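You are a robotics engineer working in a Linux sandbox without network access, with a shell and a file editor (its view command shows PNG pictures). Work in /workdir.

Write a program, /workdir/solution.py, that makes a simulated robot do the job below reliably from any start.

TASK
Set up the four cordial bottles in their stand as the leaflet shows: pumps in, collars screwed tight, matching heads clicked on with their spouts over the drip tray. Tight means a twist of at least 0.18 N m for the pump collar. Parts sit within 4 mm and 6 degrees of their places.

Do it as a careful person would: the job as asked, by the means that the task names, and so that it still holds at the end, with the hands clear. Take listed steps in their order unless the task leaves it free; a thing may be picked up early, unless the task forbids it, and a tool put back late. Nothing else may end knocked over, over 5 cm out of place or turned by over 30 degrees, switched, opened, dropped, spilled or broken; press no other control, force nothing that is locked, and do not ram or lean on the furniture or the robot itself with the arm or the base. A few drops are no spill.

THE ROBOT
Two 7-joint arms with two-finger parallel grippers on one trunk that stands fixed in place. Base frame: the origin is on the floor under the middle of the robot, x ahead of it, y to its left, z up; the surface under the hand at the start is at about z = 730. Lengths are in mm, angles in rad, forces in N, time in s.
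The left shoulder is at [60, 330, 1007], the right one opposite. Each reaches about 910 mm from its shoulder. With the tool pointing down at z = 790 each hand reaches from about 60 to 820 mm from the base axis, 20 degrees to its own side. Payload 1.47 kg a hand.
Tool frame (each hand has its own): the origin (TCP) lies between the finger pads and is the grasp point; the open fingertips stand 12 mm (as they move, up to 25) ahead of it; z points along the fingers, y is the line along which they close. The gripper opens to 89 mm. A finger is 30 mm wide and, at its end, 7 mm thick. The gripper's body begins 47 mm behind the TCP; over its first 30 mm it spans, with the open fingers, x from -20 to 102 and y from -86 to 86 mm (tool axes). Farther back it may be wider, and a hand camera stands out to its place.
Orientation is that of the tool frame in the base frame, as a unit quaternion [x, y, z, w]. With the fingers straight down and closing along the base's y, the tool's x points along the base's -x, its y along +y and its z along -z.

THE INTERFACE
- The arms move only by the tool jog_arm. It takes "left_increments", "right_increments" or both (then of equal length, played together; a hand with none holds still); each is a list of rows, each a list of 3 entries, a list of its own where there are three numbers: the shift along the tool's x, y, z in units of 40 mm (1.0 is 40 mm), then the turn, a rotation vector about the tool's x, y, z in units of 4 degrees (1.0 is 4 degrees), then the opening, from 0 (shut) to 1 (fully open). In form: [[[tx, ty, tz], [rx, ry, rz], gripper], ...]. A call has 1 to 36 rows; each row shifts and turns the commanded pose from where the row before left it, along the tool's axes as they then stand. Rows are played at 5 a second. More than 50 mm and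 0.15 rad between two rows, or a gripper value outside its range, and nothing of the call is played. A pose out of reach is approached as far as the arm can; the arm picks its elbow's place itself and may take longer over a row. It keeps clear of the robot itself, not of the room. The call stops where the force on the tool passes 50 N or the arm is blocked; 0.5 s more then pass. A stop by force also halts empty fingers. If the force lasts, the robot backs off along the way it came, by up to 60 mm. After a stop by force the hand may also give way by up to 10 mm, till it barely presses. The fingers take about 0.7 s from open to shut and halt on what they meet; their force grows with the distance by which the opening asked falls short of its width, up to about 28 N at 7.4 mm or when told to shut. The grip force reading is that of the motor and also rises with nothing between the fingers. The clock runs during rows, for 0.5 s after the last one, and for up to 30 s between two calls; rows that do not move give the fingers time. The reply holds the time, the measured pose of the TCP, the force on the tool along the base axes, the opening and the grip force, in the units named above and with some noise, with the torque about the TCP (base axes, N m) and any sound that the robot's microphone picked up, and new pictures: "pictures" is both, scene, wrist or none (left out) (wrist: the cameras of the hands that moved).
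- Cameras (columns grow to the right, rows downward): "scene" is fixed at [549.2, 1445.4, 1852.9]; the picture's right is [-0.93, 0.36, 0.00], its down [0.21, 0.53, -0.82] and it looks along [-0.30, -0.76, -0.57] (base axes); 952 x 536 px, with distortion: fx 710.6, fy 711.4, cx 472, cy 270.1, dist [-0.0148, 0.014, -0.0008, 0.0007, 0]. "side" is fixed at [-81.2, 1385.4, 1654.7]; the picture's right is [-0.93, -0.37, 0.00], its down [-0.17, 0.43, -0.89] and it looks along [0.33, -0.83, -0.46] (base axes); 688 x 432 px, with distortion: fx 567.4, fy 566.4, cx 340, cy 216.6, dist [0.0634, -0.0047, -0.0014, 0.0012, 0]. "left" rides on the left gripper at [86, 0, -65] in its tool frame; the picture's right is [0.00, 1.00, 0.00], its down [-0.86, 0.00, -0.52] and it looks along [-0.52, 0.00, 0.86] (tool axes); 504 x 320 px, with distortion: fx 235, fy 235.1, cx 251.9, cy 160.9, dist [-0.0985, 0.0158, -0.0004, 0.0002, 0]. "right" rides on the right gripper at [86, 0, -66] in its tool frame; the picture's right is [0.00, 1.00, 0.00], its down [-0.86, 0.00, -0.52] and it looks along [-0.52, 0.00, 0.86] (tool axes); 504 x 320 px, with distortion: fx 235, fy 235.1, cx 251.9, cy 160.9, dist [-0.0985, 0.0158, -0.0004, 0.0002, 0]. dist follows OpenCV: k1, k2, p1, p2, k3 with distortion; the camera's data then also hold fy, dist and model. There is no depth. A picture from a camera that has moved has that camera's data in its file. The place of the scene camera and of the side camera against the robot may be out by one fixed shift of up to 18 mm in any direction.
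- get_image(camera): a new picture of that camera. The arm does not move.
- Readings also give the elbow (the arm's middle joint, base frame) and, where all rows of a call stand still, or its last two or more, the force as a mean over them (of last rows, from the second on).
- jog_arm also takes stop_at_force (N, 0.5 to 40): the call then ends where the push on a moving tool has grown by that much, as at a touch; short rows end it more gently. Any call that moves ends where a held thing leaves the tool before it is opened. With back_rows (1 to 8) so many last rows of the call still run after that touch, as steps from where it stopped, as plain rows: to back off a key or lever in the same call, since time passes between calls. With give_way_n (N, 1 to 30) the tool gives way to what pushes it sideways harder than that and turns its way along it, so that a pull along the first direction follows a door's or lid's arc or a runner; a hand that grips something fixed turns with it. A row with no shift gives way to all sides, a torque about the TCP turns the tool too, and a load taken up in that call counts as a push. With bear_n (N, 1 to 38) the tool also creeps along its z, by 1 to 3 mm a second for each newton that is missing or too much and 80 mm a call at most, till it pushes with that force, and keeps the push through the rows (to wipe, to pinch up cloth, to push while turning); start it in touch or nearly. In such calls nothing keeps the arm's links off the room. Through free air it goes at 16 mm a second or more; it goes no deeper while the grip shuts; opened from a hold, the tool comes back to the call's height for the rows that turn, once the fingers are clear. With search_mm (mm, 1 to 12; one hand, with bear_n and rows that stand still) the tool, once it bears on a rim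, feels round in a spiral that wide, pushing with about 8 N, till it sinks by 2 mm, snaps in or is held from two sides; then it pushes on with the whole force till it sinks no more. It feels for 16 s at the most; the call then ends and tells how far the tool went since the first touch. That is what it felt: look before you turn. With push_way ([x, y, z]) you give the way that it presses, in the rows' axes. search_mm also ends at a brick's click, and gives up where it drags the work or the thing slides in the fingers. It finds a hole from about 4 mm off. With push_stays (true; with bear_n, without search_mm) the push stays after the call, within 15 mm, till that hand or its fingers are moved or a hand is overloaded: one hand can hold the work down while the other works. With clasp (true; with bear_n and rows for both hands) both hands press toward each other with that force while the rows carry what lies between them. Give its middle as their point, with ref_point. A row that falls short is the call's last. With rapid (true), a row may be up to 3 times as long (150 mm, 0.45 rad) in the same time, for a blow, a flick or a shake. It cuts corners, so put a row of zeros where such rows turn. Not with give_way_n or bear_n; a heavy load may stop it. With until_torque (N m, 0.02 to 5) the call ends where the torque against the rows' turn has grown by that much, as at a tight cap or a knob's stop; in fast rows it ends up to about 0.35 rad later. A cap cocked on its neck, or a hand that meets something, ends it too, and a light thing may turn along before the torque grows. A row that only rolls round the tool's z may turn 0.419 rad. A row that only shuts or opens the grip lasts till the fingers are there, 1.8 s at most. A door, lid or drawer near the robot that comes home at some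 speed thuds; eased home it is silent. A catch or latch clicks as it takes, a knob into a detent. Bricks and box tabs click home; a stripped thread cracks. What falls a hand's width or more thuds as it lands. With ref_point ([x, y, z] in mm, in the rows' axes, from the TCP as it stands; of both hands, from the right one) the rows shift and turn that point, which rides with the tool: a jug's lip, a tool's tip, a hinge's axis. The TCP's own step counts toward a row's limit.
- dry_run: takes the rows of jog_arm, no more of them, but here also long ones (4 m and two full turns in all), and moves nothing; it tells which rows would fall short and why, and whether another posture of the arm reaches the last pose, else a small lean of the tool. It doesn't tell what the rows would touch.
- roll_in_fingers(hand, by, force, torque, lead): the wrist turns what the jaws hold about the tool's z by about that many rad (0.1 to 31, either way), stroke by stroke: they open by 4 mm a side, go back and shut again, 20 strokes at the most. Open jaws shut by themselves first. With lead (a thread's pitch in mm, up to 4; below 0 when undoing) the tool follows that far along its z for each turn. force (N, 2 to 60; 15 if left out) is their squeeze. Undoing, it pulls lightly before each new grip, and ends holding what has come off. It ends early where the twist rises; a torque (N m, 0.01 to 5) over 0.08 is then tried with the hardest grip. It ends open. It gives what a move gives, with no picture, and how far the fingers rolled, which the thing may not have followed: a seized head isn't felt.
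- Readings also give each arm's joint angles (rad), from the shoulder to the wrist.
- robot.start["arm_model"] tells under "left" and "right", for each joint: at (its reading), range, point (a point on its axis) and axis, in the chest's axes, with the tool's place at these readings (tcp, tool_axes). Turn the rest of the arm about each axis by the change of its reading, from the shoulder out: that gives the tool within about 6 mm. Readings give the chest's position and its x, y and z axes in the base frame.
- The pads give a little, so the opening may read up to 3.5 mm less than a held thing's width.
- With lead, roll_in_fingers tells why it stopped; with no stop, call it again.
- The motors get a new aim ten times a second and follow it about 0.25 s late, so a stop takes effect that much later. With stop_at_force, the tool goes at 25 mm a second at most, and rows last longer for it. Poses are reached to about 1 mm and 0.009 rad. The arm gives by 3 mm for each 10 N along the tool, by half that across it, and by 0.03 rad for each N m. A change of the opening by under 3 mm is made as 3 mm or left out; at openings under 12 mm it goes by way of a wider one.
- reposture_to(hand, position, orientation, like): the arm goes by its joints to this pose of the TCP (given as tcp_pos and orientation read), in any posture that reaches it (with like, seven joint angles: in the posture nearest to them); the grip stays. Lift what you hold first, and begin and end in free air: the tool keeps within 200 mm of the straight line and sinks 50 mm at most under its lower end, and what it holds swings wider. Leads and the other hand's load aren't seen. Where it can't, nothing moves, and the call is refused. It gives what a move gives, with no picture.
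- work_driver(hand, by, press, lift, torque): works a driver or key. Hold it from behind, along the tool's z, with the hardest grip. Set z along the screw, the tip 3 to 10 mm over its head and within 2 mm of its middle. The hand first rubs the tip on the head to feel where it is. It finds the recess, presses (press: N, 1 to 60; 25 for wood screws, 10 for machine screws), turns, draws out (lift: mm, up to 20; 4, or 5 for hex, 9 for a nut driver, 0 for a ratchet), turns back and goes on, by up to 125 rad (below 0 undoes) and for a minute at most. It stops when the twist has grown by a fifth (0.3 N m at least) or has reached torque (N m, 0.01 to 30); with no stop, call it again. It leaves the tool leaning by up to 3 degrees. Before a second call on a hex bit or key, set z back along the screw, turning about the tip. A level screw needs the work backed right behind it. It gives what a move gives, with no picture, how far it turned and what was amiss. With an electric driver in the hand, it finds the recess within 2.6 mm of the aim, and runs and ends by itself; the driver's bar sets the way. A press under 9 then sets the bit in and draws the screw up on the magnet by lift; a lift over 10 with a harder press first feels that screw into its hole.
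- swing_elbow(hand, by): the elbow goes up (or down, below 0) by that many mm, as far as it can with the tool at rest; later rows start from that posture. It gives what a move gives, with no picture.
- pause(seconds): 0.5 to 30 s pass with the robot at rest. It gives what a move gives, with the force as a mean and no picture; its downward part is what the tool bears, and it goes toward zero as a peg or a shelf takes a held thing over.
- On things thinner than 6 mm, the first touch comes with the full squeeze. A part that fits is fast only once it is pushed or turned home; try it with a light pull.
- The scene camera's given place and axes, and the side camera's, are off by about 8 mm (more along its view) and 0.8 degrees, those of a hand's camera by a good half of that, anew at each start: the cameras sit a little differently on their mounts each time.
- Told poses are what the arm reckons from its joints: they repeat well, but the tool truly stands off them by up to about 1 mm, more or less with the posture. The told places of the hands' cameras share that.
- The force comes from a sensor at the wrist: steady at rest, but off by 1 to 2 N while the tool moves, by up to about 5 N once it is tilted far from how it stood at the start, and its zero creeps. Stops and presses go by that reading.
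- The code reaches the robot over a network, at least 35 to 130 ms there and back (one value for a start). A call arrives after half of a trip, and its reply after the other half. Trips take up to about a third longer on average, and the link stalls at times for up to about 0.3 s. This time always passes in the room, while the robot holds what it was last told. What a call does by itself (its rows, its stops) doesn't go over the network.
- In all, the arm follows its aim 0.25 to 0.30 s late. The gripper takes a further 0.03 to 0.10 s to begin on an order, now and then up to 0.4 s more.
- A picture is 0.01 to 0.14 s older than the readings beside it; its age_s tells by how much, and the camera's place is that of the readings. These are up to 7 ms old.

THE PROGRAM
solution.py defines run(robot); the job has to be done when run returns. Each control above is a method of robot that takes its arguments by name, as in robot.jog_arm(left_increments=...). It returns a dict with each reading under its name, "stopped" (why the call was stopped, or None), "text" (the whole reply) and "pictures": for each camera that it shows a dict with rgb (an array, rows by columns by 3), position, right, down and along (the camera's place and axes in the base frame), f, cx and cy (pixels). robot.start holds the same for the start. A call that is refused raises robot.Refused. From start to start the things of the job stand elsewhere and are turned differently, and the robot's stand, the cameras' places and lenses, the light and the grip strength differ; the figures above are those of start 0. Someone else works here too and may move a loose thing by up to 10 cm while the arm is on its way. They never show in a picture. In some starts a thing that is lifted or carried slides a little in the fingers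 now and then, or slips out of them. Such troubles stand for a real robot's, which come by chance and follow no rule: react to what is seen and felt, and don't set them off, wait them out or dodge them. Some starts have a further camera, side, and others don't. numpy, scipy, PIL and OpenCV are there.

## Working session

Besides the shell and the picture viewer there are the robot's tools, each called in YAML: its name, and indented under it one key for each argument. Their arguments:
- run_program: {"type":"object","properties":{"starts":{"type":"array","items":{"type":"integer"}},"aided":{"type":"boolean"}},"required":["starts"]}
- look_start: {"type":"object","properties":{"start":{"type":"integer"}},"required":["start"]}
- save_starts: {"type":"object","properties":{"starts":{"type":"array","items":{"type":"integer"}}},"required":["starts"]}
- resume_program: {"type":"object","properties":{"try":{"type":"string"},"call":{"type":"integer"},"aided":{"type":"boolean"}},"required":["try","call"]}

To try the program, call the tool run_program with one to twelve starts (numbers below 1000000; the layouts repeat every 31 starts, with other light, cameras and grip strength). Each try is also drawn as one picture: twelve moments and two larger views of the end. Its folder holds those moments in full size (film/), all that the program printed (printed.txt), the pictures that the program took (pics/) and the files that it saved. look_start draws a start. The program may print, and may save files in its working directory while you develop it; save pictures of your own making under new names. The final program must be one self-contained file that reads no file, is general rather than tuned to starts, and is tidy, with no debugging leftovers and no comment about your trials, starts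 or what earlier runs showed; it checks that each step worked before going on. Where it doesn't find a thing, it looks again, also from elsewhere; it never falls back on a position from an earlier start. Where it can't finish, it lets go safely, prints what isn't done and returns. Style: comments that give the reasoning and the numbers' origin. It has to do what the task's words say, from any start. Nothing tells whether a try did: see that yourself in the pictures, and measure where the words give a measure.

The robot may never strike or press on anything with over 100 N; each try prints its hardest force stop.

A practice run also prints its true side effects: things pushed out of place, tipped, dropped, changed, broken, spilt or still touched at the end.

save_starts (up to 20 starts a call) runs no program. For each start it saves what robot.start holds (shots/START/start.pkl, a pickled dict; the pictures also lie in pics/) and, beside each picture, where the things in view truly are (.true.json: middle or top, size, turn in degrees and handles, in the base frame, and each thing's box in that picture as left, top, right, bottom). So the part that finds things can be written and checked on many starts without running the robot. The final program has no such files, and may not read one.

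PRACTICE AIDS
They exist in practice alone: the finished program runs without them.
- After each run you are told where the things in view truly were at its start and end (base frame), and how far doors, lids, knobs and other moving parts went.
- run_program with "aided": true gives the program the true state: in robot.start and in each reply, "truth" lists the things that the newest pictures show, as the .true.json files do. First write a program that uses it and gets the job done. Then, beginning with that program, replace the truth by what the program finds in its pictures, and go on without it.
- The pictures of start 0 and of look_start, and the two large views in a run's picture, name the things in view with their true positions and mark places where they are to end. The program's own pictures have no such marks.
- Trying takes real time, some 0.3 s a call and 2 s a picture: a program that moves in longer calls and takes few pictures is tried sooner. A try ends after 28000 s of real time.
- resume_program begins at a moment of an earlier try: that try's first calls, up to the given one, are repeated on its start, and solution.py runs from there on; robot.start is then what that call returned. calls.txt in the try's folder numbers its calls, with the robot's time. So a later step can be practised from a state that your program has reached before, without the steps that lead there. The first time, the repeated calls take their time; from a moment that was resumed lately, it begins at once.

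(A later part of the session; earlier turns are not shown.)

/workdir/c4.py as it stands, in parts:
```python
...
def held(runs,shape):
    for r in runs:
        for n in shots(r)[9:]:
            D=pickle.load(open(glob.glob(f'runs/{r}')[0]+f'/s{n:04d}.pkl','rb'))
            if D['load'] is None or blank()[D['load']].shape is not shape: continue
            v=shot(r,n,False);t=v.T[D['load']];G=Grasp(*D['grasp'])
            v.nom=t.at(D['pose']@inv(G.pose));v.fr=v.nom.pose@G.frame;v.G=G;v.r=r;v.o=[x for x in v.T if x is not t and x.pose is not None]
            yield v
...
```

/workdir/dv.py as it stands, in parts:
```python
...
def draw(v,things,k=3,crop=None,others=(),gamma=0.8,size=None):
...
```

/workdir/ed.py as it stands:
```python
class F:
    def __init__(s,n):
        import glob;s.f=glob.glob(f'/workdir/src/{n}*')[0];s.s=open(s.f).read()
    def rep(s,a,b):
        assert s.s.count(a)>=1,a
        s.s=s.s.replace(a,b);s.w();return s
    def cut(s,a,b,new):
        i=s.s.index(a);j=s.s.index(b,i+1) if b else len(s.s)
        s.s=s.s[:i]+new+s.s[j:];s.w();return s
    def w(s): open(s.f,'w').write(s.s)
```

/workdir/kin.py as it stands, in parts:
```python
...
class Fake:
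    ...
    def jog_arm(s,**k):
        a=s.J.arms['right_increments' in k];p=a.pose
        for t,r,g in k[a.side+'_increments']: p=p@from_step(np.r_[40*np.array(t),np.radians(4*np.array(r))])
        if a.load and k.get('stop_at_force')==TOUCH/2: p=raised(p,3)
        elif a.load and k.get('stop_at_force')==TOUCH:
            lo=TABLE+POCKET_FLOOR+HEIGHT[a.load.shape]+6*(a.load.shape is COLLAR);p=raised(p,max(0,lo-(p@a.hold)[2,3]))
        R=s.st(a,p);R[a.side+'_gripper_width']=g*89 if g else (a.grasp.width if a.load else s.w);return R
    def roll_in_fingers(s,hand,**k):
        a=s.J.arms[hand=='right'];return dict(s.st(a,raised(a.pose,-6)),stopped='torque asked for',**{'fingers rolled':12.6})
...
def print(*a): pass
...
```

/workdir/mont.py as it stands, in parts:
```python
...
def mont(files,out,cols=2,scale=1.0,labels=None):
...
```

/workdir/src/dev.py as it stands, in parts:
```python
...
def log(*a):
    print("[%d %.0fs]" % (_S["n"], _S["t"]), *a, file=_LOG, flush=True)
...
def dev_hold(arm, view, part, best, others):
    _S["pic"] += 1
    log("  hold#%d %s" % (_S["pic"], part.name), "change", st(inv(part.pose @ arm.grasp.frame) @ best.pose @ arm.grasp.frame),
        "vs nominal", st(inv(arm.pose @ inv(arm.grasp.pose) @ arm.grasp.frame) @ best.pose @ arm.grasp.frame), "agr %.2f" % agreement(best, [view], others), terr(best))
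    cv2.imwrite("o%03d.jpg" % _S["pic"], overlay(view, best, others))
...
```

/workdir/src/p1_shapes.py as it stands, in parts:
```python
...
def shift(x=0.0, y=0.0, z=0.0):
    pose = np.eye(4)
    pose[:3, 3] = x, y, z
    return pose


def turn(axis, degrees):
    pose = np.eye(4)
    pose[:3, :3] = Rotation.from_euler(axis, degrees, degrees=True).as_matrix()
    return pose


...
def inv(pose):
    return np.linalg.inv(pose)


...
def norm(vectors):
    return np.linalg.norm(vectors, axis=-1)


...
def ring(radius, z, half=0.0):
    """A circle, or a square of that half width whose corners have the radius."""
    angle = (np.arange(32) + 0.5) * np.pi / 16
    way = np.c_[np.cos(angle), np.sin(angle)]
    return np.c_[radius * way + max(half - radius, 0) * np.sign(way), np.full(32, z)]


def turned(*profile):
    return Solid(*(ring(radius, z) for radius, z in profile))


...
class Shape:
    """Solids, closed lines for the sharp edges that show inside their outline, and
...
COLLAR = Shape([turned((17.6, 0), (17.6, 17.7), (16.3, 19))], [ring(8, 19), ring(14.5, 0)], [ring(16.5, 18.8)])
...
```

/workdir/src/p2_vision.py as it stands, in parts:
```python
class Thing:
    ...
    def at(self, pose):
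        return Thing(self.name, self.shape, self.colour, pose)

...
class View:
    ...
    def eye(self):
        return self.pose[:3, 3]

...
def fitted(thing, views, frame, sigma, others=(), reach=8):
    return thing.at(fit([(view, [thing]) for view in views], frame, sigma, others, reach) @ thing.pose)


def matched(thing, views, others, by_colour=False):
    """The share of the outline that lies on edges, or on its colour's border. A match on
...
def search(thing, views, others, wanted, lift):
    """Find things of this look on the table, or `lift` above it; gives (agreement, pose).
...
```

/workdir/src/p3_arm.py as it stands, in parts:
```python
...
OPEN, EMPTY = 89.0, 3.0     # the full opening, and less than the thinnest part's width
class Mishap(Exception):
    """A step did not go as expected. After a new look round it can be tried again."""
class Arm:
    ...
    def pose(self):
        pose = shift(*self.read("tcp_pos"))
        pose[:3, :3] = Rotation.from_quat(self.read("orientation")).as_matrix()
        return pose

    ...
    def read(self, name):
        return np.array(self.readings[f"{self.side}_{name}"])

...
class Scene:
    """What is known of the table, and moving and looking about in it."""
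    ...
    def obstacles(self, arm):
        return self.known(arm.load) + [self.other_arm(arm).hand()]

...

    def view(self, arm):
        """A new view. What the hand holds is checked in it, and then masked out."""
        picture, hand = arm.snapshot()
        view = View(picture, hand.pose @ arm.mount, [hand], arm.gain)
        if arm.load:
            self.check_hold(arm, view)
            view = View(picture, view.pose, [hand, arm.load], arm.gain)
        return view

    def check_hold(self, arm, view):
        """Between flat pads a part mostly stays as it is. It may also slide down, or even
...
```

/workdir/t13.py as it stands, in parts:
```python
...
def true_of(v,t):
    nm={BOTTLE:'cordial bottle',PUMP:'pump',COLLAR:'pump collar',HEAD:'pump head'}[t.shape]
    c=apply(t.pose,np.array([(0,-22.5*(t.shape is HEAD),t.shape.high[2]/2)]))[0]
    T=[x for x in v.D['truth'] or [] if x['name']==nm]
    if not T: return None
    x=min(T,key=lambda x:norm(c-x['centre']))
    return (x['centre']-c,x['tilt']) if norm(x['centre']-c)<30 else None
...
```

View /workdir/v/a.png

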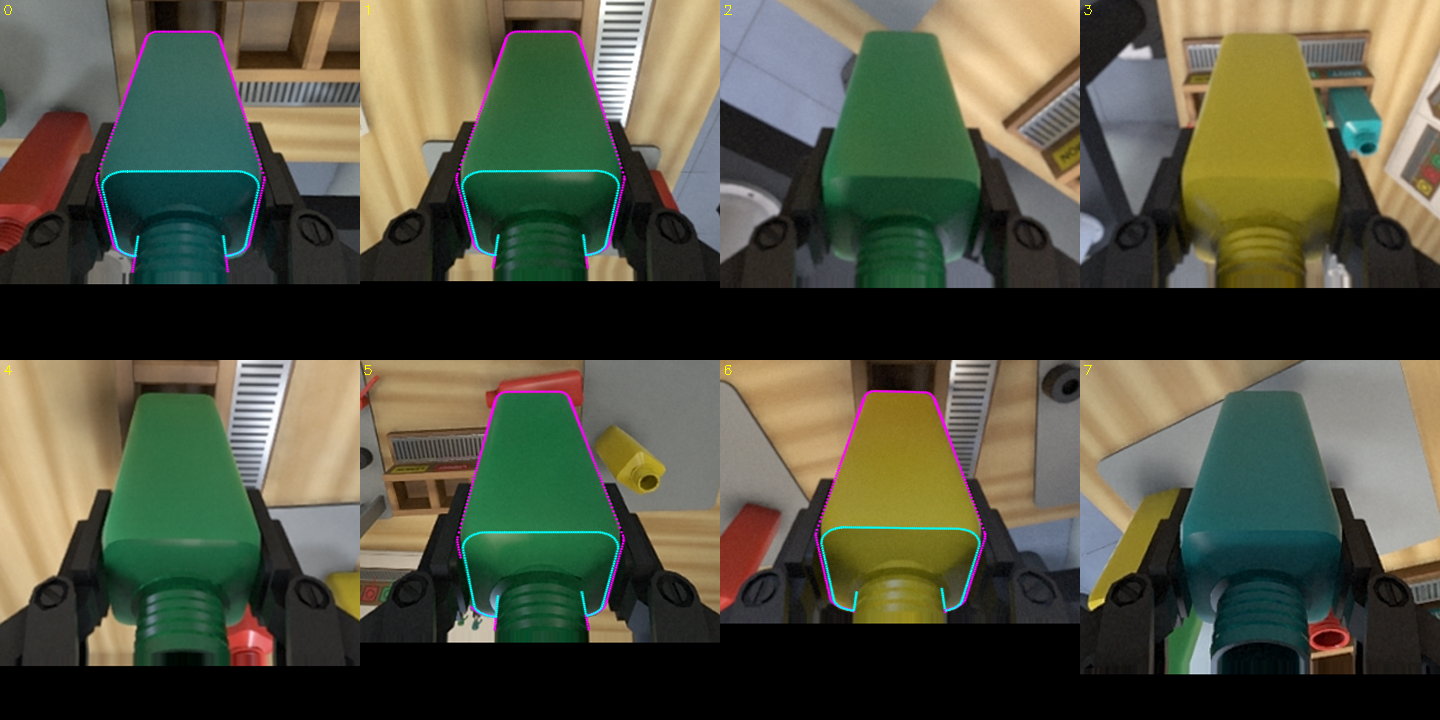

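```bash
cd /workdir && python3 - <<'E'
from ed import F
F('p2').rep('< 135 else','< 155 else')
F('p3').cut('    def check_hold(self, arm, view):','        dev_hold(','''    def check_hold(self, arm, view):
        """Between flat pads a part mostly stays as it is. It may also sink, or even slide
        any way and swivel; each is believed only if the picture agrees clearly better."""
        part = arm.load
        if arm.width < EMPTY:
            raise Mishap(f"the {part.name} has slipped out of the fingers")
        frame, others = part.pose @ arm.grasp.frame, self.obstacles(arm)
        down = -frame[2, [0, 2]]
        cases = [(0.0, (1, 0.2, 0, 0, 0, 0.02), [(0, 0, 0)]),
                 (0.06, (1, 0.2, 1, 0, 0, 0.02), [(*(far * down), 0) for far in (3, 6, 10, 14, 19)]),
                 (0.17, (4, 0.2, 4, 0, 0.1, 0.1), itertools.product((0, -6, 6), (3, -6), (0, -15, 15)))]
        best, score = part, 0.2
        for doubt, sigma, starts in cases:
            for x, z, swivel in starts if score + doubt < 0.65 else ():
                guess = part.at(frame @ shift(x, 0, z) @ turn("y", swivel) @ inv(arm.grasp.frame))
                guess = fitted(guess, [view], frame, sigma, others, 4 * sigma[0])
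                if (merit := matched(guess, [view], others) - doubt) > score:
                    best, score = guess, merit
''')
E
cat > t15.py <<'E'
from t13 import *
import types
def check(v,pose):
    part=v.nom.at(pose);arm=types.SimpleNamespace(load=part,width=20,grasp=v.G,pose=v.D['pose'])
    Scene.check_hold(types.SimpleNamespace(obstacles=lambda a:v.o),arm,v);return part
for nm in sys.argv[1:]:
    sh=globals()[nm];A=collections.defaultdict(list);t0=time.time()
    for k,v in enumerate(c4.held(R,sh)):
        tr=true_of(v,v.nom)
        if tr is None: tr=(np.zeros(3),0)
        slip=tr[0]@v.fr[:3,:3]
        def err(p): return ((p.pose-v.nom.pose)[:3,3])@v.fr[:3,:3]
        e=err(check(v,v.nom.pose))
        if norm(slip)>3.2 or norm(e)>2.5: print(nm,v.r,v.n,'true',slip.round(1),'est',e.round(1));continue
        A['none'].append(e)
        if k%4==0:
            for lab,m in (('down4',shift(z=4)),('down8',shift(z=8)),('up4',shift(z=-4)),('sw8',turn('y',8*(-1)**(k//4)))):
                A[lab].append(err(check(v,v.fr@m@inv(v.G.frame))))
    for lab,a in A.items():
        a=abs(np.array(a));print(nm,lab,len(a),'x',np.percentile(a[:,0],[50,90,100]).round(1),'z',np.percentile(a[:,2],[50,90,100]).round(1))
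E
(python3 t15.py BOTTLE HEAD > v/a.txt & python3 t15.py PUMP COLLAR > v/b.txt; wait); cat v/a.txt v/b.txt
```

```text
BOTTLE 013_start5 91 true [ 0.5 -0.1 -7.4] est [-0.5 -0.1 -6.2]
BOTTLE 013_start5 94 true [ 0.6 -0.5 -7. ] est [-0.7 -0.1 -5.8]
BOTTLE 013_start9 144 true [ 0.  -0.4  3.3] est [0.8 0.3 0. ]
BOTTLE 013_start9 148 true [ 0.4 -0.5  3.3] est [0.8 0.5 0. ]
BOTTLE 013_start9 151 true [ 0.4 -0.4  3.3] est [0.7 0.5 1.2]
BOTTLE 016_start69 41 true [-1.2  0.  -4.8] est [-0.3 -0.2 -6.3]
BOTTLE 016_start69 44 true [-0.7  0.4 -4.4] est [-2.  -0.  -3.9]
BOTTLE 016_start69 52 true [-0.8 -0.8 -4.1] est [ 0.3 -0.4 -6.7]
BOTTLE 016_start69 61 true [-1.3 -0.5 -3.9] est [-1.3 -0.1 -4.6]
BOTTLE 016_start69 70 true [-0.3 -0.3 -4.1] est [ 0.2 -0.1 -3.8]
BOTTLE 016_start69 72 true [-0.7 -0.1 -4.3] est [-0.4 -0.2 -3.3]
BOTTLE 016_start69 74 true [-0.2 -0.3 -4.3] est [ 0.   0.  -2.5]
BOTTLE 016_start69 76 true [-0.6  0.6 -3.8] est [-0.9 -0.1 -4.9]
BOTTLE 016_start69 94 true [-1.  -0.1 -3.9] est [ 0.1 -0.1 -3.8]
BOTTLE 016_start69 97 true [-0.5  0.2 -3.4] est [ 0.5 -0.1 -3.8]
BOTTLE 016_start69 139 true [-0.4 -0.5 -4.3] est [-0.1 -0.1 -3.7]
BOTTLE 016_start69 142 true [ 0.2  0.1 -3.5] est [ 0.1 -0.1 -3.9]
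BOTTLE 016_start72 133 true [ 0.4  0.5 -6.4] est [-0.8 -0.1 -5. ]
BOTTLE 016_start76 113 true [ 0.7 -0.7 -4.6] est [ 0.3 -0.  -4.5]
BOTTLE 016_start76 116 true [ 1.6 -0.4 -4.8] est [ 0.6  0.  -4.8]
BOTTLE none 171 x [0.4 1.1 2.1] z [0.  0.9 1.8]
BOTTLE down4 43 x [0.4 1.2 1.8] z [0.5 1.1 4. ]
BOTTLE down8 43 x [0.5 1.2 1.8] z [0.5 1.2 4.3]
BOTTLE up4 43 x [0.5 1.4 2. ] z [1.5 4.  4. ]
BOTTLE sw8 43 x [ 0.6  1.7 13.8] z [0.9 1.7 2.4]
HEAD 016_start69 520 true [0. 0. 0.] est [ 0.6  0.  -3.1]
HEAD 016_start69 523 true [0. 0. 0.] est [ 0.4 -0.  -2.8]
HEAD 016_start76 440 true [ 1.  -0.  -0.2] est [ 5.5 -0.3 -0.8]
HEAD 016_start76 457 true [ 0.7 -0.1 -0.3] est [  5.   -0.1 -12.9]
HEAD 016_start76 460 true [ 0.6  0.2 -0.5] est [ 5.1 -0.2 -0.8]
HEAD 016_start76 476 true [ 1.   0.1 -0.7] est [ 5.3 -0.2 -1. ]
HEAD 016_start76 479 true [ 0.6 -0.1  0.3] est [  5.   -0.1 -13. ]
HEAD 016_start76 495 true [ 1.3 -0.7 -0.3] est [  5.   -0.1 -13. ]
HEAD none 31 x [0.5 1.3 1.3] z [0. 0. 0.]
HEAD down4 9 x [0.2 0.9 2.1] z [0.7 2.  4. ]
HEAD down8 9 x [0.2 0.9 1.8] z [0.7 1.8 2.1]
HEAD up4 9 x [0.9 1.4 1.7] z [1.3 2.7 4. ]
HEAD sw8 9 x [1.3 2.  3. ] z [0.2 1.6 1.9]
PUMP 016_start79 238 true [-0.6 -0.9 -2.8] est [-0.2 -0.  -2.8]
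PUMP 016_start79 242 true [-1.2 -0.4 -2.9] est [-0.4  0.  -2.7]
PUMP none 139 x [0.3 0.8 1.8] z [0. 0. 0.]
PUMP down4 35 x [0.7 1.5 3.6] z [0.9 4.  4.9]
PUMP down8 35 x [0.8 1.3 1.7] z [1.1 2.1 8. ]
PUMP up4 35 x [2.  2.8 4. ] z [4.  4.  9.7]
PUMP sw8 35 x [ 1.4 18.  21.1] z [1.2 2.6 3.4]
COLLAR 016_start69 310 true [ 1.3 -0.4  4.9] est [ 1.1 -0.   6. ]
COLLAR 016_start69 313 true [1.1 0.2 4.8] est [ 0.8 -0.   6.2]
COLLAR 016_start76 256 true [-0.7  0.7  1.8] est [-1.1 -0.   3.7]
COLLAR 016_start76 259 true [-0.7  0.3  2.3] est [-1.  -0.   3.5]
COLLAR 016_start79 264 true [ 0.9 -0.1  1.1] est [-0.7 -0.   2.8]
COLLAR none 71 x [0.4 0.9 1.2] z [0.  1.1 2.4]
COLLAR down4 17 x [0.7 1.2 2.3] z [1.  1.9 4. ]
COLLAR down8 17 x [0.7 1.2 1.4] z [1.1 1.6 2.3]
COLLAR up4 17 x [0.5 0.8 1. ] z [1.  1.4 2.5]
COLLAR sw8 17 x [0.6 1.  2.8] z [0.6 1.3 1.7]
```

```bash
cd /workdir && grep -E "^\[(29[0-9]|30[0-9]|31[0-6]) " runs/016_start69/log.txt | grep -E "collar|down:" | cut -c1-190; grep -E "^\[(51[0-9]|52[0-6]) " runs/016_start69/log.txt | grep -E "head|down:" | cut -c1-190;  grep -E "^\[(24[4-9]|25[0-9]|26[01]) " runs/016_start76/log.txt | grep -E "collar|down:" | cut -c1-190; echo; grep -h "hold#" runs/016_*/log.txt | grep -v "tilt [012]$" | grep -v head | cut -c1-170
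```

```text
[290 582s]   refit#108 collar (680.7 180.5 880.0 y171.9 t0.0) d [ 0.1 -0.   0. ] agr [0.41] ERR [-0.3 -0.5  0.5] tilt 0
[296 647s]   refit#112 collar (681.0 180.2 874.0 y171.9 t0.0) d [ 0.4 -0.1  0. ] agr [0.38] ERR [-0.  -0.8  0.5] tilt 0
[296 647s] INSTALL collar -> green cpu 91
[296 647s] TAKE collar left cost 13.1 grasp 3.0 foot 0 tool (439.5 -279.5 766.9 y120.0 t15.0) way [0. 0. 1.]
[301 664s]   refit#113 collar (440.7 -281.3 736.0 y-0.0 t0.0) d [0.2 0.1 0. ] agr [0.39] ERR [-0.3 -0.3  0.5] tilt 0
[303 667s]   refit#114 collar (440.7 -281.2 736.0 y-0.0 t0.0) d [-0.1  0.1  0. ] agr [0.44] ERR [-0.3 -0.2  0.5] tilt 0
[307 672s]   hold#115 collar change [0.0 -0.1 0.0 | -0.0 -0.0 0.0] vs nominal [-0.2 -0.1 0.2 | -0.0 -0.2 0.0] agr 0.49 ERR [-0.  -0.2 -0.1] tilt 0
[310 678s]   hold#116 collar change [1.3 0.0 5.6 | 0.0 -0.0 0.0] vs nominal [1.0 -0.1 5.8 | -0.0 -0.2 0.0] agr 0.47 ERR [ 0.2 -0.3  0.9] tilt 1
[313 682s]   hold#120 collar change [0.0 -0.0 -0.0 | 0.0 -0.0 0.0] vs nominal [1.0 -0.1 5.8 | 0.0 -0.2 0.0] agr 0.50 ERR [0.  0.3 1. ] tilt 1
[315 686s]   down: left 1.0 lateral [ 0.4 -1.3] F [-0.1  0.2  0.5]
[510 1147s]   refit#227 yellow head (557.3 -236.9 736.0 y-94.1 t0.0) d [ 0.3 -0.2 -0. ] agr [0.58] ERR far
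[512 1150s]   refit#228 yellow head (557.5 -236.8 736.0 y-93.9 t0.0) d [ 0.2 -0.   0. ] agr [0.6] ERR far
[516 1155s]   hold#229 yellow head change [-0.4 -0.1 0.0 | -0.0 0.0 0.4] vs nominal [0.3 -0.1 -0.8 | 0.0 0.0 0.4] agr 0.58 ERR far
[520 1163s]   hold#230 yellow head change [-1.3 0.1 -0.0 | -0.0 0.0 -0.2] vs nominal [-1.1 -0.0 -0.8 | 0.0 0.0 0.2] agr 0.59 ERR far
[523 1166s]   hold#235 yellow head change [-0.0 0.0 -0.0 | -0.0 0.0 -0.0] vs nominal [-1.1 0.0 -0.8 | 0.0 0.0 0.2] agr 0.59 ERR far
[525 1170s]   down: left 11.2 lateral [ 0.4 -0.2] F [ 0.  -0.2  0.1]
[247 506s]   refit#105 collar (500.3 -381.1 736.0 y0.0 t0.0) d [0.  0.9 0. ] agr [0.38] ERR [0.3 0.9 0.5] tilt 0
[249 509s]   refit#106 collar (500.2 -381.2 736.0 y0.0 t0.0) d [-0.1 -0.1  0. ] agr [0.41] ERR [0.2 0.8 0.5] tilt 0
[253 514s]   hold#107 collar change [-1.2 0.0 1.1 | -0.0 -0.0 0.0] vs nominal [-0.9 0.0 1.2 | -0.0 0.3 0.0] agr 0.48 ERR [ 0.9 -0.   1.2] tilt 0
[256 520s]   hold#108 collar change [-0.6 -0.0 2.7 | -0.0 -0.0 -0.0] vs nominal [-1.5 -0.0 3.9 | -0.0 0.3 -0.0] agr 0.40 ERR [0.  1.  2.1] tilt 0
[259 524s]   hold#112 collar change [-0.0 -0.0 -0.0 | -0.0 -0.0 -0.0] vs nominal [-1.5 -0.0 3.9 | -0.0 0.3 -0.0] agr 0.48 ERR [0.3 0.8 1.6] tilt 0
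[261 528s]   down: left 2.0 lateral [0.3 0.3] F [0.1 0.  0.3]

[172 342s]   hold#30 green bottle change [-1.0 0.1 -0.0 | 0.0 -0.0 0.0] vs nominal [-0.9 0.1 -0.5 | 0.0 0.3 0.0] agr 0.55 ERR [1.  0.8 1. ] tilt 90
[176 347s]   hold#31 green bottle change [-0.2 0.0 -0.0 | 0.0 -0.0 -0.2] vs nominal [-1.1 0.1 -0.5 | -0.0 0.3 -0.2] agr 0.50 ERR [ 0.3 -0.4  1. ] tilt 61
[201 391s]   hold#41 pump change [-0.2 -0.0 0.0 | 0.0 -0.0 0.0] vs nominal [-0.5 -0.1 0.3 | 0.0 -0.3 0.0] agr 0.47 ERR [-0.8  0.7 -0.2] tilt 15
[112 281s]   hold#19 green bottle change [0.4 -0.1 0.0 | -0.0 0.0 0.9] vs nominal [0.2 -0.1 0.0 | 0.0 0.1 0.9] agr 0.53 ERR [ 0.  -0.1  0.2] tilt 11
[184 389s]   hold#46 pump change [0.0 -0.0 0.0 | 0.0 -0.0 0.0] vs nominal [-0.1 -0.0 -0.6 | 0.0 0.1 0.0] agr 0.60 ERR [-0.4 -0.1  0.3] tilt 30
[252 515s]   hold#82 pump change [-0.2 -0.0 0.0 | -0.0 0.0 0.0] vs nominal [-0.2 -0.0 0.0 | -0.0 0.2 0.0] agr 0.48 ERR [-0.4 -0.2 -0.8] tilt 14
[154 286s]   hold#50 pump change [-0.0 0.0 -0.0 | 0.0 -0.0 -0.0] vs nominal [0.4 -0.0 -0.3 | -0.0 -0.0 -0.0] agr 0.51 ERR [-0.2 -0.8 -0.5] tilt 15
[152 279s]   hold#30 yellow bottle change [-0.0 0.0 0.0 | 0.0 0.0 0.0] vs nominal [0.1 -0.0 0.1 | -0.0 0.1 -0.5] agr 0.48 ERR [0.7 0.3 0.2] tilt 15
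[221 396s]   hold#64 pump change [-0.2 0.0 -0.0 | 0.0 -0.0 0.0] vs nominal [0.0 -0.1 -0.4 | 0.0 0.1 0.0] agr 0.54 ERR [-0.4 -0.4  0.5] tilt 15
[167 308s]   hold#42 pump change [-0.1 0.0 0.0 | 0.0 0.0 -0.0] vs nominal [1.2 -0.1 -0.3 | 0.0 -0.2 -0.0] agr 0.54 ERR [-1.1  0.2  0.1] tilt 15
[190 350s]   hold#54 pump change [0.3 -0.0 0.0 | 0.0 -0.0 -0.0] vs nominal [0.1 -0.1 0.2 | 0.0 -0.2 -0.0] agr 0.49 ERR [ 0.7 -0.1 -0.9] tilt 15
[211 384s]   hold#66 pump change [-0.1 0.1 -0.0 | 0.0 -0.0 -0.0] vs nominal [-0.4 -0.1 -0.1 | 0.0 -0.5 -0.0] agr 0.60 ERR [ 0.7 -0.   0.6] tilt 29
[60 135s]   hold#11 red bottle change [0.8 -0.0 -0.0 | 0.0 -0.0 -0.2] vs nominal [0.9 -0.0 0.2 | -0.0 0.1 -0.2] agr 0.39 ERR [ 0.6 -0.3  0.8] tilt 90
[64 143s]   hold#12 red bottle change [0.1 0.1 -0.0 | 0.0 -0.0 0.4] vs nominal [1.1 0.0 0.2 | 0.0 0.1 0.2] agr 0.42 ERR [ 0.1 -1.2 -0.1] tilt 75
[136 252s]   hold#38 pump change [-0.2 0.1 0.0 | 0.0 -0.0 -0.0] vs nominal [0.5 -0.0 -0.4 | -0.0 -0.4 -0.0] agr 0.52 ERR [-0.7 -0.  -0.2] tilt 15
[319 702s]   hold#132 collar change [0.1 -0.0 -0.0 | -0.0 -0.0 0.0] vs nominal [-0.1 -0.0 0.3 | -0.0 0.1 0.0] agr 0.41 ERR [-0.4 -1.4 -0. ] tilt 14
[216 392s]   hold#64 pump change [-0.0 0.1 0.0 | -0.0 0.0 -0.0] vs nominal [0.2 0.0 -0.1 | -0.0 -0.2 -0.0] agr 0.52 ERR [-0.7 -0.1 -0.3] tilt 15
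[155 273s]   hold#50 pump change [-0.4 0.1 0.0 | 0.0 -0.0 0.0] vs nominal [-0.2 0.0 -0.1 | -0.0 -0.1 0.0] agr 0.53 ERR [-0.6 -0.4  0.2] tilt 15
[176 307s]   hold#62 pump change [-0.3 -0.0 0.0 | -0.0 -0.0 0.0] vs nominal [-0.2 -0.1 0.2 | -0.0 0.0 0.0] agr 0.56 ERR [ 0.1 -0.2 -0.2] tilt 30
[290 620s]   hold#131 collar change [-0.0 0.1 0.0 | 0.0 -0.0 0.0] vs nominal [-0.4 0.1 -0.3 | 0.0 -0.3 0.0] agr 0.51 ERR [-0.3  0.   0.4] tilt 14
```

```bash
cd /workdir && python3 - <<'E'
from ed import F
F('p3').cut('    def check_hold(self, arm, view):','        dev_hold(','''    def check_hold(self, arm, view, pressed):
        """Between flat pads a part mostly stays as it is. It may also slide and, once it has been
        `pressed` on something, swivel. The greater the change, the clearer the picture has to be."""
        part = arm.load
        if arm.width < EMPTY:
            raise Mishap(f"the {part.name} has slipped out of the fingers")
        frame, others = part.pose @ arm.grasp.frame, self.obstacles(arm)
        slides = [(0, z) for z in (3, -3, 6, -6, 9, -9, 13, 18)] + [(x, 0) for x in (3, -3, 6, -6)]
        cases = [(0.0, (1, 0.2, 0, 0, 0, 0.02), (0, 0), 0)]
        cases += [(0.03 + 0.01 * abs(x) + 0.006 * abs(z), (0.7, 0.2, 0.7, 0, 0, 0.02), (x, z), 0) for x, z in slides]
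        cases += [(0.15, (2, 0.2, 2, 0, 0.1, 0.1), (0, z), swivel)
                  for z in (0, -5) for swivel in (0, -12, 12) if pressed]
        best, score = part, 0.2
        for doubt, sigma, (x, z), swivel in cases:
            if score + doubt < 0.65:        # no picture matches better than that
                guess = part.at(shift(*arm.pose[:3, :3] @ (x, 0, z)) @ frame @ turn("y", swivel) @ inv(arm.grasp.frame))
                guess = fitted(guess, [view], frame, sigma, others, 4 * max(sigma[0], 1))
                if (merit := matched(guess, [view], others) - doubt) > score:
                    best, score = guess, merit
''').rep('''    def view(self, arm):''','''    def view(self, arm, pressed=False):''').rep('self.check_hold(arm, view)','self.check_hold(arm, view, pressed)')
s=open('t15.py').read()
s=s.replace("def check(v,pose):","def check(v,pose,pr=False):").replace("arm,v);","arm,v,pr);")
s=s[:s.index("            for lab,m in")]+'''            for lab,m in (('z4',(0,0,4)),('z7',(0,0,7)),('x4',(4,0,0))):
                A[lab].append(err(check(v,shift(*v.D['pose'][:3,:3]@m*(-1)**(k//4))@v.nom.pose)))
            A['sw8'].append(err(check(v,v.fr@turn('y',8*(-1)**(k//4))@inv(v.G.frame),True)))
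'''+s[s.index("    for lab,a in A.items()"):]+"    print('%.0f s'%(time.time()-t0))\n"
s=s.replace("if norm(slip)>3.2 or norm(e)>2.5: print(nm,v.r,v.n,'true',slip.round(1),'est',e.round(1));continue","if norm(e-slip)>2.5: print(nm,v.r,v.n,'true',slip.round(1),'est',e.round(1))\n        if norm(slip)>2.2: continue")
open('t15.py','w').write(s)
E
(python3 t15.py BOTTLE HEAD > v/a.txt & python3 t15.py PUMP COLLAR > v/b.txt; wait); cat v/a.txt v/b.txt
```

```text
BOTTLE 013_start9 144 true [ 0.  -0.4  3.3] est [0.8 0.3 0. ]
BOTTLE 016_start69 52 true [-0.8 -0.8 -4.1] est [ 0.3 -0.4 -6.8]
BOTTLE 016_start69 74 true [-0.2 -0.3 -4.3] est [-3.1  0.  -1.7]
BOTTLE 016_start69 97 true [-0.5  0.2 -3.4] est [ 0.8 -0.3 -6.7]
BOTTLE 016_start70 67 true [ 1.7 -0.6  0.6] est [ 1.4 -0.1 -2. ]
BOTTLE 016_start79 126 true [ 0.6 -0.6 -0.8] est [-0.4  0.1  1.3]
BOTTLE none 170 x [0.5 1.2 1.9] z [0.  1.2 2. ]
BOTTLE z4 42 x [0.5 1.1 1.7] z [0.4 1.  4. ]
BOTTLE z7 42 x [0.5 1.2 6.8] z [0.5 1.1 4. ]
BOTTLE x4 42 x [0.5 1.1 1.7] z [0.  1.  1.6]
BOTTLE sw8 42 x [ 0.8 13.8 15.9] z [1.1 2.1 3.1]
42 s
HEAD 016_start69 520 true [0. 0. 0.] est [ 0.3  0.  -2.7]
HEAD none 39 x [0.5 1.6 1.7] z [0.  0.  2.7]
HEAD z4 10 x [0.3 0.7 2. ] z [0.7 1.9 3.9]
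HEAD z7 10 x [0.3 0.3 0.6] z [0.6 1.3 1.7]
HEAD x4 10 x [0.4 1.2 2.2] z [1. 2. 2.]
HEAD sw8 10 x [1.3 3.  3.6] z [0.2 1.7 1.9]
10 s
PUMP 013_start19 276 true [-1.3  0.   0.7] est [ 1.2  0.  -2.3]
PUMP 013_start9 228 true [-1.1 -0.2 -0.4] est [ 0.5  0.2 -2.7]
PUMP 016_start72 173 true [-0.6  0.  -0.6] est [-0.7 -0.1  2.1]
PUMP 016_start72 181 true [-0.4  0.8 -0.7] est [-0.6 -0.1  2. ]
PUMP 016_start75 214 true [ 1.9 -0.8  0.8] est [-0.6 -0.1 -0. ]
PUMP none 137 x [0.4 0.9 1.8] z [0.  1.1 2.7]
PUMP z4 34 x [0.6 1.3 2.6] z [0.7 2.9 4.3]
PUMP z7 34 x [0.5 1.3 1.9] z [0.7 1.6 2.4]
PUMP x4 34 x [0.9 1.6 3.9] z [0.9 1.1 5.2]
PUMP sw8 34 x [ 1.  13.5 23.7] z [1.2 2.3 4.5]
39 s
COLLAR 016_start72 270 true [ 0.3  0.4 -0.2] est [-0.4  0.1  2.3]
COLLAR 016_start75 252 true [-0.5  1.2 -0. ] est [-1.4 -0.1  2.2]
COLLAR 016_start76 359 true [ 0.1  0.3 -0.2] est [-1.3 -0.1  1.9]
COLLAR 016_start79 261 true [ 0.1 -0.7 -1.4] est [-1.1 -0.   1.4]
COLLAR none 73 x [0.8 1.4 2. ] z [1.1 2.  3.6]
COLLAR z4 17 x [0.5 0.8 1.2] z [0.8 1.4 1.7]
COLLAR z7 17 x [0.5 1.1 1.2] z [0.8 1.6 2.1]
COLLAR x4 17 x [0.4 1.9 2.4] z [1.  2.  2.4]
COLLAR sw8 17 x [0.5 1.  2.8] z [0.7 1.3 1.7]
15 s
```

```bash
cd /workdir && cat > t16.py <<'E'
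from t13 import *
V=[v for v in c4.held(R,COLLAR) if norm(true_of(v,v.nom)[0])<1.8][::2]
def col(p):
    r,zc,rt,zt,rh,rf,zf=p
    return Shape([turned((r,0),(r,zc),(rt,zt))],[ring(rh,zt),ring(14.5,0)],[ring(rf,zf)])
p=np.array([17.6,17.7,16.3,19,8,16.5,18.8])
def score(p):
    sh=col(p);return np.mean([matched(Thing('',sh,'edge',v.cur),[v],()) for v in V])
for it in range(3):
    sh=col(p)
    for v in V: v.cur=fitted(Thing('',sh,'edge',v.nom.pose),[v],v.fr,(.5,.3,0,0,0,0),(),4).pose
    for i in range(len(p)):
        ds=np.array([-.6,-.3,-.15,0,.15,.3,.6])/(1+it)
        p[i]+=ds[np.argmax([score(p+d*np.eye(len(p))[i]) for d in ds])]
    print(p.round(2),score(p),flush=True)
sh=col(p)
mont([draw(v,[Thing('',sh,'edge',v.cur)],crop=v.nom,size=360) for v in V[::5][:8]],'v/a.png',4,1)
E
python3 t16.py
```

```text
[17.75 17.55 16.6  19.    8.15 15.9  18.2 ] 0.5487169315885834
[17.68 17.25 16.75 19.    8.3  15.6  17.9 ] 0.5652422054465389
[17.68 17.2  16.8  19.05  8.25 15.4  17.7 ] 0.567176810466838
```

View /workdir/v/a.png

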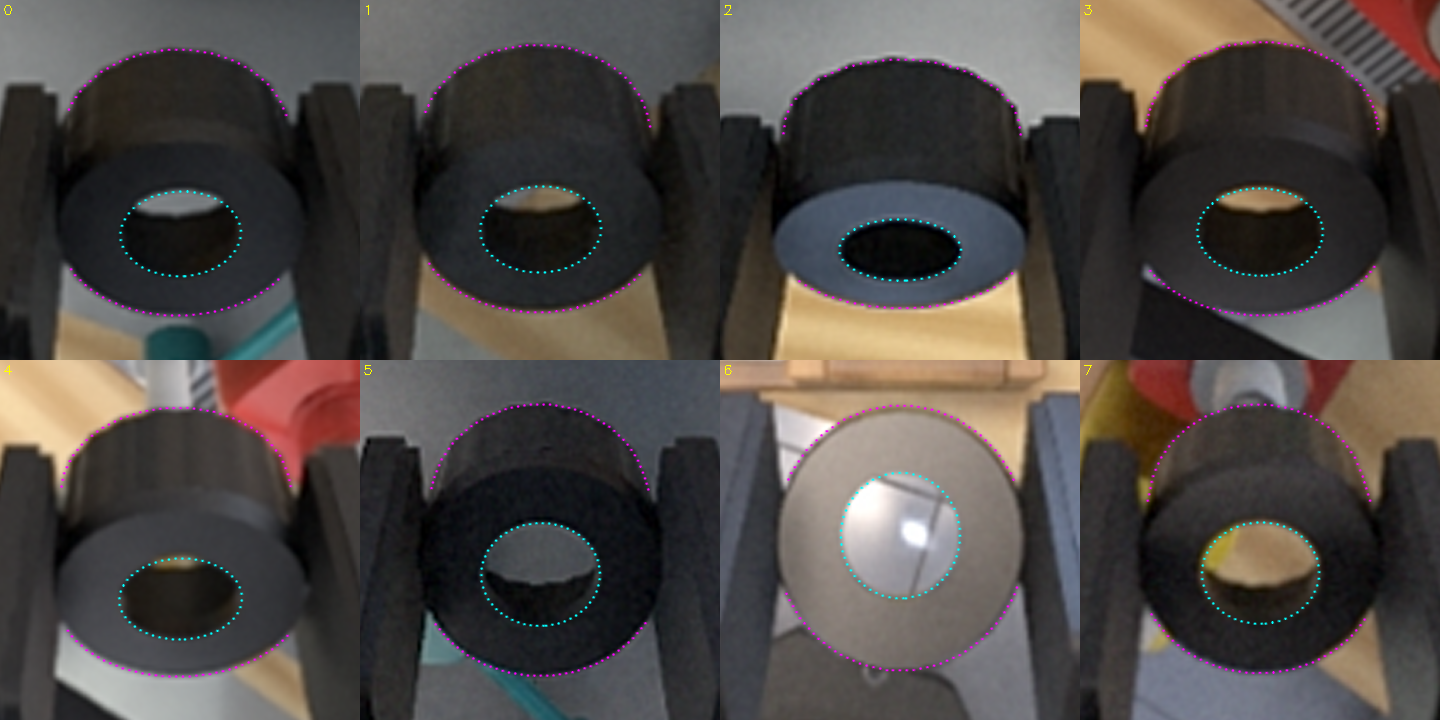

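```bash
cd /workdir && python3 - <<'E'
from ed import F
F('p1').rep('''Shape([turned((17.6, 0), (17.6, 17.7), (16.3, 19))], [ring(8, 19), ring(14.5, 0)], [ring(16.5, 18.8)])''','''Shape([turned((17.7, 0), (17.7, 17.2), (16.8, 19))], [ring(8.2, 19), ring(14.5, 0)], [ring(16.8, 19)])''')
E
grep -E "^\[27[3-7] " runs/016_start79/log.txt | grep ']      \.' | cut -c1-140; grep -E "^ *27[4-7]\b" runs/016_start79/calls.txt | cut -c1-120
cat > solution.py <<'E'
import numpy as np
def run(robot):
    def show(tag,r):
        ex=[l for l in r["text"].split("\n") if l.startswith(("stopped","heard","fingers","strokes"))]
        from scipy.spatial.transform import Rotation as R
        m=R.from_quat(r['left_orientation']).as_matrix()
        st=[(t['centre'][:2],t['yaw']) for t in r.get('truth') or [] if t['name']=='bottle stand']
        print(tag,'t%.1f'%r['time'],'yaw %.1f'%np.degrees(np.arctan2(m[1,0],m[0,0])),'z',r['left_tcp_pos'][2],'w',r['left_gripper_width'],'Tz',r['left_ft_torque'][2],'F',r['left_force'],st,' '.join(ex)[:110])
    def rows(n,rad,**k): return robot.jog_arm(left_increments=[[[0,0,rad*3/6.283/40],[0,0,np.degrees(rad)/4],0]]*n,**k)
    show('roll',robot.roll_in_fingers(hand='left',by=11.8,force=20,torque=0.07,lead=3))
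    show('shut',rows(1,0,pictures='wrist'))
    for i in range(4):
        r=rows(36,0.015,until_torque=0.08,pictures='wrist');show('a',r)
        if r['stopped']: break
    for i in range(14):
        show('s',rows(1,0.02,**({'pictures':'wrist'} if i%3==2 else {})))
E
```

```text
[273 492s]      . l jog_ {'stop_at_force': 6} (706.3 113.1 932.1 y161.1 t0.3) w 51.2 F [0.  0.1 0. ] T [ 0.   -0.02 -0.01] 
[274 493s]      . l jog_  (706.3 113.0 932.2 y161.1 t0.3) w 51.2 F [-0.1  0.1 -0.1] T [-0.02 -0.02 -0.01] 
[275 495s]      . l jog_ {'stop_at_force': 6} (706.2 112.8 920.2 y161.1 t0.3) w 51.2 F [-0.1 -0.2  0. ] T [ 0.04 -0.04 -0.01] 
[276 496s]      . l jog_ {'stop_at_force': 6} (705.0 113.4 905.5 y160.7 t0.3) w 51.2 F [ 0.2 -0.2  0.1] T [ 0.03  0.   -0.01] 
[277 554s]      . l roll {'by': 15.566370614359172} (706.9 111.9 901.9 y138.9 t0.5) w 52.0 F [-0.2  0.  -0.1] T [ 0.01 -0.03 -0.01] fingers 
274 493.3 s jog_arm
275 494.8 s jog_arm
276 496.0 s jog_arm
277 554.3 s roll_in_fingers
```

resume_program:
  try: "016_start79"
  call: 276
  aided: true

```text
start 79: the program ran to its end; ended at 572 s after 18 calls; force stops 0; side effects: pb collar3 is still touched; picture: runs/017_start79/film.png
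truly, at the start (base frame, mm): bottle stand middle [640.0, 75.0, 758.0], turned -174.0 degrees; cordial bottle middle [664.0, 421.0, 807.0], turned -43.0 degrees; pump middle [752.0, -119.0, 825.0], turned -95.0 degrees; cordial bottle middle [592.0, 503.0, 807.0], turned -11.0 degrees; pump middle [747.0, -180.0, 825.0], turned -95.0 degrees; cordial bottle middle [653.0, 315.0, 807.0], turned -35.0 degrees; pump middle [741.0, -242.0, 825.0], turned -95.0 degrees; cordial bottle middle [507.0, 330.0, 807.0], turned 13.0 degrees; pump middle [735.0, -304.0, 825.0], turned -95.0 degrees; pump collar middle [694.0, -232.0, 745.0], turned -111.0 degrees; pump head middle [550.0, -160.0, 748.0], turned -95.0 degrees; pump collar middle [682.0, -145.0, 745.0], turned 111.0 degrees; pump head middle [505.0, -302.0, 748.0], turned 96.0 degrees; pump collar middle [594.0, -217.0, 745.0], turned -93.0 degrees; pump head middle [510.0, -94.0, 748.0], turned 168.0 degrees; pump collar middle [599.0, -291.0, 745.0], turned 96.0 degrees
truly, at the end (base frame, mm): bottle stand middle [599.0, 92.0, 758.0], turned -155.0 degrees; cordial bottle middle [705.0, 111.0, 817.0], turned -68.0 degrees; pump middle [514.0, 22.0, 847.0], turned -76.0 degrees; cordial bottle middle [641.0, 82.0, 817.0], turned 25.0 degrees; pump middle [579.0, 51.0, 847.0], turned -64.0 degrees; cordial bottle middle [578.0, 51.0, 817.0], turned 25.0 degrees; pump middle [706.0, 110.0, 847.0], turned -82.0 degrees; cordial bottle middle [513.0, 23.0, 817.0], turned 25.0 degrees; pump middle [643.0, 82.0, 847.0], turned -75.0 degrees; pump collar middle [694.0, -232.0, 745.0], turned -111.0 degrees; pump head middle [550.0, -160.0, 748.0], turned -95.0 degrees; pump collar middle [682.0, -145.0, 745.0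], turned 111.0 degrees; pump head middle [505.0, -302.0, 748.0], turned 96.0 degrees; pump collar middle [705.0, 111.0, 884.0], turned -82.0 degrees; pump head middle [511.0, -94.0, 748.0], turned 168.0 degrees; pump collar middle [599.0, -291.0, 745.0], turned 96.0 degrees
roll t542.5 yaw -155.4 z 900.8 w 52.0 Tz -0.01 F [0.1, -0.2, 0.0] [([600.0, 91.0], -154.0)] fingers rolled: 11.798 strokes: 5
shut t544.4 yaw -155.4 z 900.8 w 34.8 Tz -0.01 F [0.2, -0.3, 0.2] [([600.0, 91.0], -154.0)] 
a t556.2 yaw 173.8 z 900.6 w 34.8 Tz 0.01 F [0.1, -0.1, -0.4] [([600.0, 91.0], -154.0)] 
a t561.3 yaw 156.3 z 900.6 w 34.8 Tz 0.02 F [0.4, -0.5, -0.2] [([600.0, 91.0], -154.0)] stopped in row 21 (left hand): the torque grew by the amount asked; the commanded pose is now the measured one
s t562.1 yaw 155.5 z 900.6 w 34.8 Tz 0.09 F [0.6, -0.3, -0.1] [([600.0, 91.0], -154.0)] 
s t562.8 yaw 154.1 z 900.6 w 34.8 Tz 0.12 F [0.8, -0.6, -0.2] [([600.0, 91.0], -154.0)] 
s t563.6 yaw 153.0 z 900.6 w 34.8 Tz 0.2 F [0.8, 0.0, -0.4] [([600.0, 91.0], -154.0)] 
s t564.4 yaw 152.1 z 900.6 w 34.8 Tz 0.24 F [0.7, -0.3, 0.1] [([600.0, 91.0], -154.0)] 
s t565.2 yaw 151.0 z 900.6 w 34.8 Tz 0.26 F [0.7, -0.5, -0.3] [([600.0, 91.0], -154.0)] 
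s t566.0 yaw 149.9 z 900.7 w 34.8 Tz 0.35 F [0.7, -0.5, 0.0] [([600.0, 91.0], -154.0)] 
s t566.8 yaw 148.9 z 900.7 w 34.8 Tz 0.35 F [1.1, -0.2, -0.1] [([600.0, 91.0], -154.0)] 
s t567.5 yaw 147.7 z 900.7 w 34.8 Tz 0.45 F [0.4, -0.2, -0.1] [([600.0, 91.0], -154.0)] 
s t568.3 yaw 146.9 z 900.7 w 34.8 Tz 0.49 F [0.2, -1.2, -0.1] [([600.0, 91.0], -154.0)] 
s t569.1 yaw 145.7 z 900.7 w 34.8 Tz 0.5 F [0.9, -0.2, 0.0] [([600.0, 91.0], -154.0)] 
s t569.9 yaw 144.6 z 900.7 w 34.8 Tz 0.53 F [0.5, -0.9, 0.0] [([600.0, 91.0], -154.0)] 
s t570.6 yaw 143.2 z 900.5 w 34.8 Tz 0.4 F [-0.7, -2.1, -0.1] [([599.0, 91.0], -155.0)] 
s t571.5 yaw 142.6 z 900.5 w 34.8 Tz 0.52 F [-1.1, -2.1, -0.1] [([599.0, 92.0], -155.0)] 
s t572.3 yaw 142.4 z 900.5 w 34.8 Tz 0.43 F [1.4, -2.7, 0.0] [([599.0, 92.0], -155.0)]
```

```bash
cd /workdir && cat > clk.py <<'E'
import re,sys,glob
for f in sorted(sum([glob.glob(f'/workdir/runs/{a}/log.txt') for a in sys.argv[1:]],[])):
    head=on=False
    for l in open(f):
        if 'INSTALL' in l: head='head' in l;name=l.split()[3]
        if head and 'down:' in l: on=True;z0=None;row=f.split('/')[-2]+' '+name+' '+l.split()[4]+':'
        elif on:
            m=re.search(r'\([-\d.]+ [-\d.]+ ([-\d.]+) y.*F \[ *([-\d.]+) +([-\d.]+) +([-\d.]+) *\]',l)
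            if not m: print(row[:330]);on=False;continue
            z=float(m[1]);z0=z0 or z
            row+=' %.0f/%.0f'%(z0-z,float(m[4]))
            if 'heard' in l: print(row[:330],l.split('heard:')[1].strip()[:20],'side %.0f'%(float(m[2])**2+float(m[3])**2)**.5);on=False
E
python3 clk.py '01[3-6]_*'
```

```text
016_start69 teal 4.3: 0/3 0/5 0/6 0/7 0/9 0/10 1/11 1/13 2/15 2/16 2/17 6/15 snap side 0
016_start69 green 4.2: 0/1 0/3 0/5 0/6 0/8 0/8 0/10 0/12 1/12 1/13 2/15 5/12 snap side 1
016_start69 red 6.2: 0/-1 1/-0 1/3 1/4 1/7 1/7 2/10 2/12 2/12 3/14 3/16 7/13 snap side 0
016_start69 yellow 11.2: 0/2 0/6 0/7 0/10 0/12 0/15 1/14 5/10 5/13 6/14 6/17 6/19 6/20 10/18 snap side 2
016_start76 yellow 9.1: 0/3 0/4 0/6 0/8 0/10 0/12 4/8 4/10 4/12 4/14 4/16 4/17 5/20 5/21 6/21 6/24 6/26 6/27 11/22 snap side 1
016_start76 red 11.4: 0/4 -0/5 0/7 0/10 0/11 0/14 0/15 0/18 0/19 0/22 0/24 0/16 0/11 0/3 0/3
016_start76 red 11.7: 0/3 0/6 0/7 0/10 0/11 0/14 0/16 0/19 0/20 0/23 0/15 0/8 0/4 0/4
016_start76 red 11.4: 0/4 0/5 0/7 0/10 0/12 0/14 0/16 0/18 0/20 0/23 0/15 0/8 0/4 0/4
016_start79 teal 13.3: 0/3 0/3 0/5 0/7 0/9 0/10 0/11 0/13 0/14 0/16 0/18 0/19 0/20 1/21 1/22 1/18 1/12 1/8 1/4 1/2 1/2
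016_start79 teal 13.9: 0/2 0/3 0/6 0/6 0/9 0/10 0/12 0/13 0/15 0/16 0/18 0/19 0/21 0/22 0/18 0/12 0/7 0/4 0/2 0/2
016_start79 teal 13.5: 0/2 0/3 0/5 0/6 0/9 0/10 0/12 0/13 0/15 0/15 0/18 0/18 0/20 2/20 3/21 9/16 9/17 12/16 14/15 14/17 14/17 14/20 15/20 15/22 15/24 16/25 18/24 snap side 8
016_start79 green 10.7: 0/0 2/-0 2/2 2/4 2/5 2/6 2/8 2/9 2/10 3/12 3/13 3/14 3/15 4/16 4/17 4/19 4/21 8/17 snap side 3
016_start79 red 7.8: 0/-0 0/2 0/5 0/6 0/7 0/10 0/11 1/13 1/14 2/16 4/13 5/14 snap side 2
016_start79 yellow 9.6: 0/0 1/1 1/3 1/6 1/7 1/8 1/11 1/12 1/13 2/16 2/17 2/18 2/19 3/22 7/18 snap side 3
```

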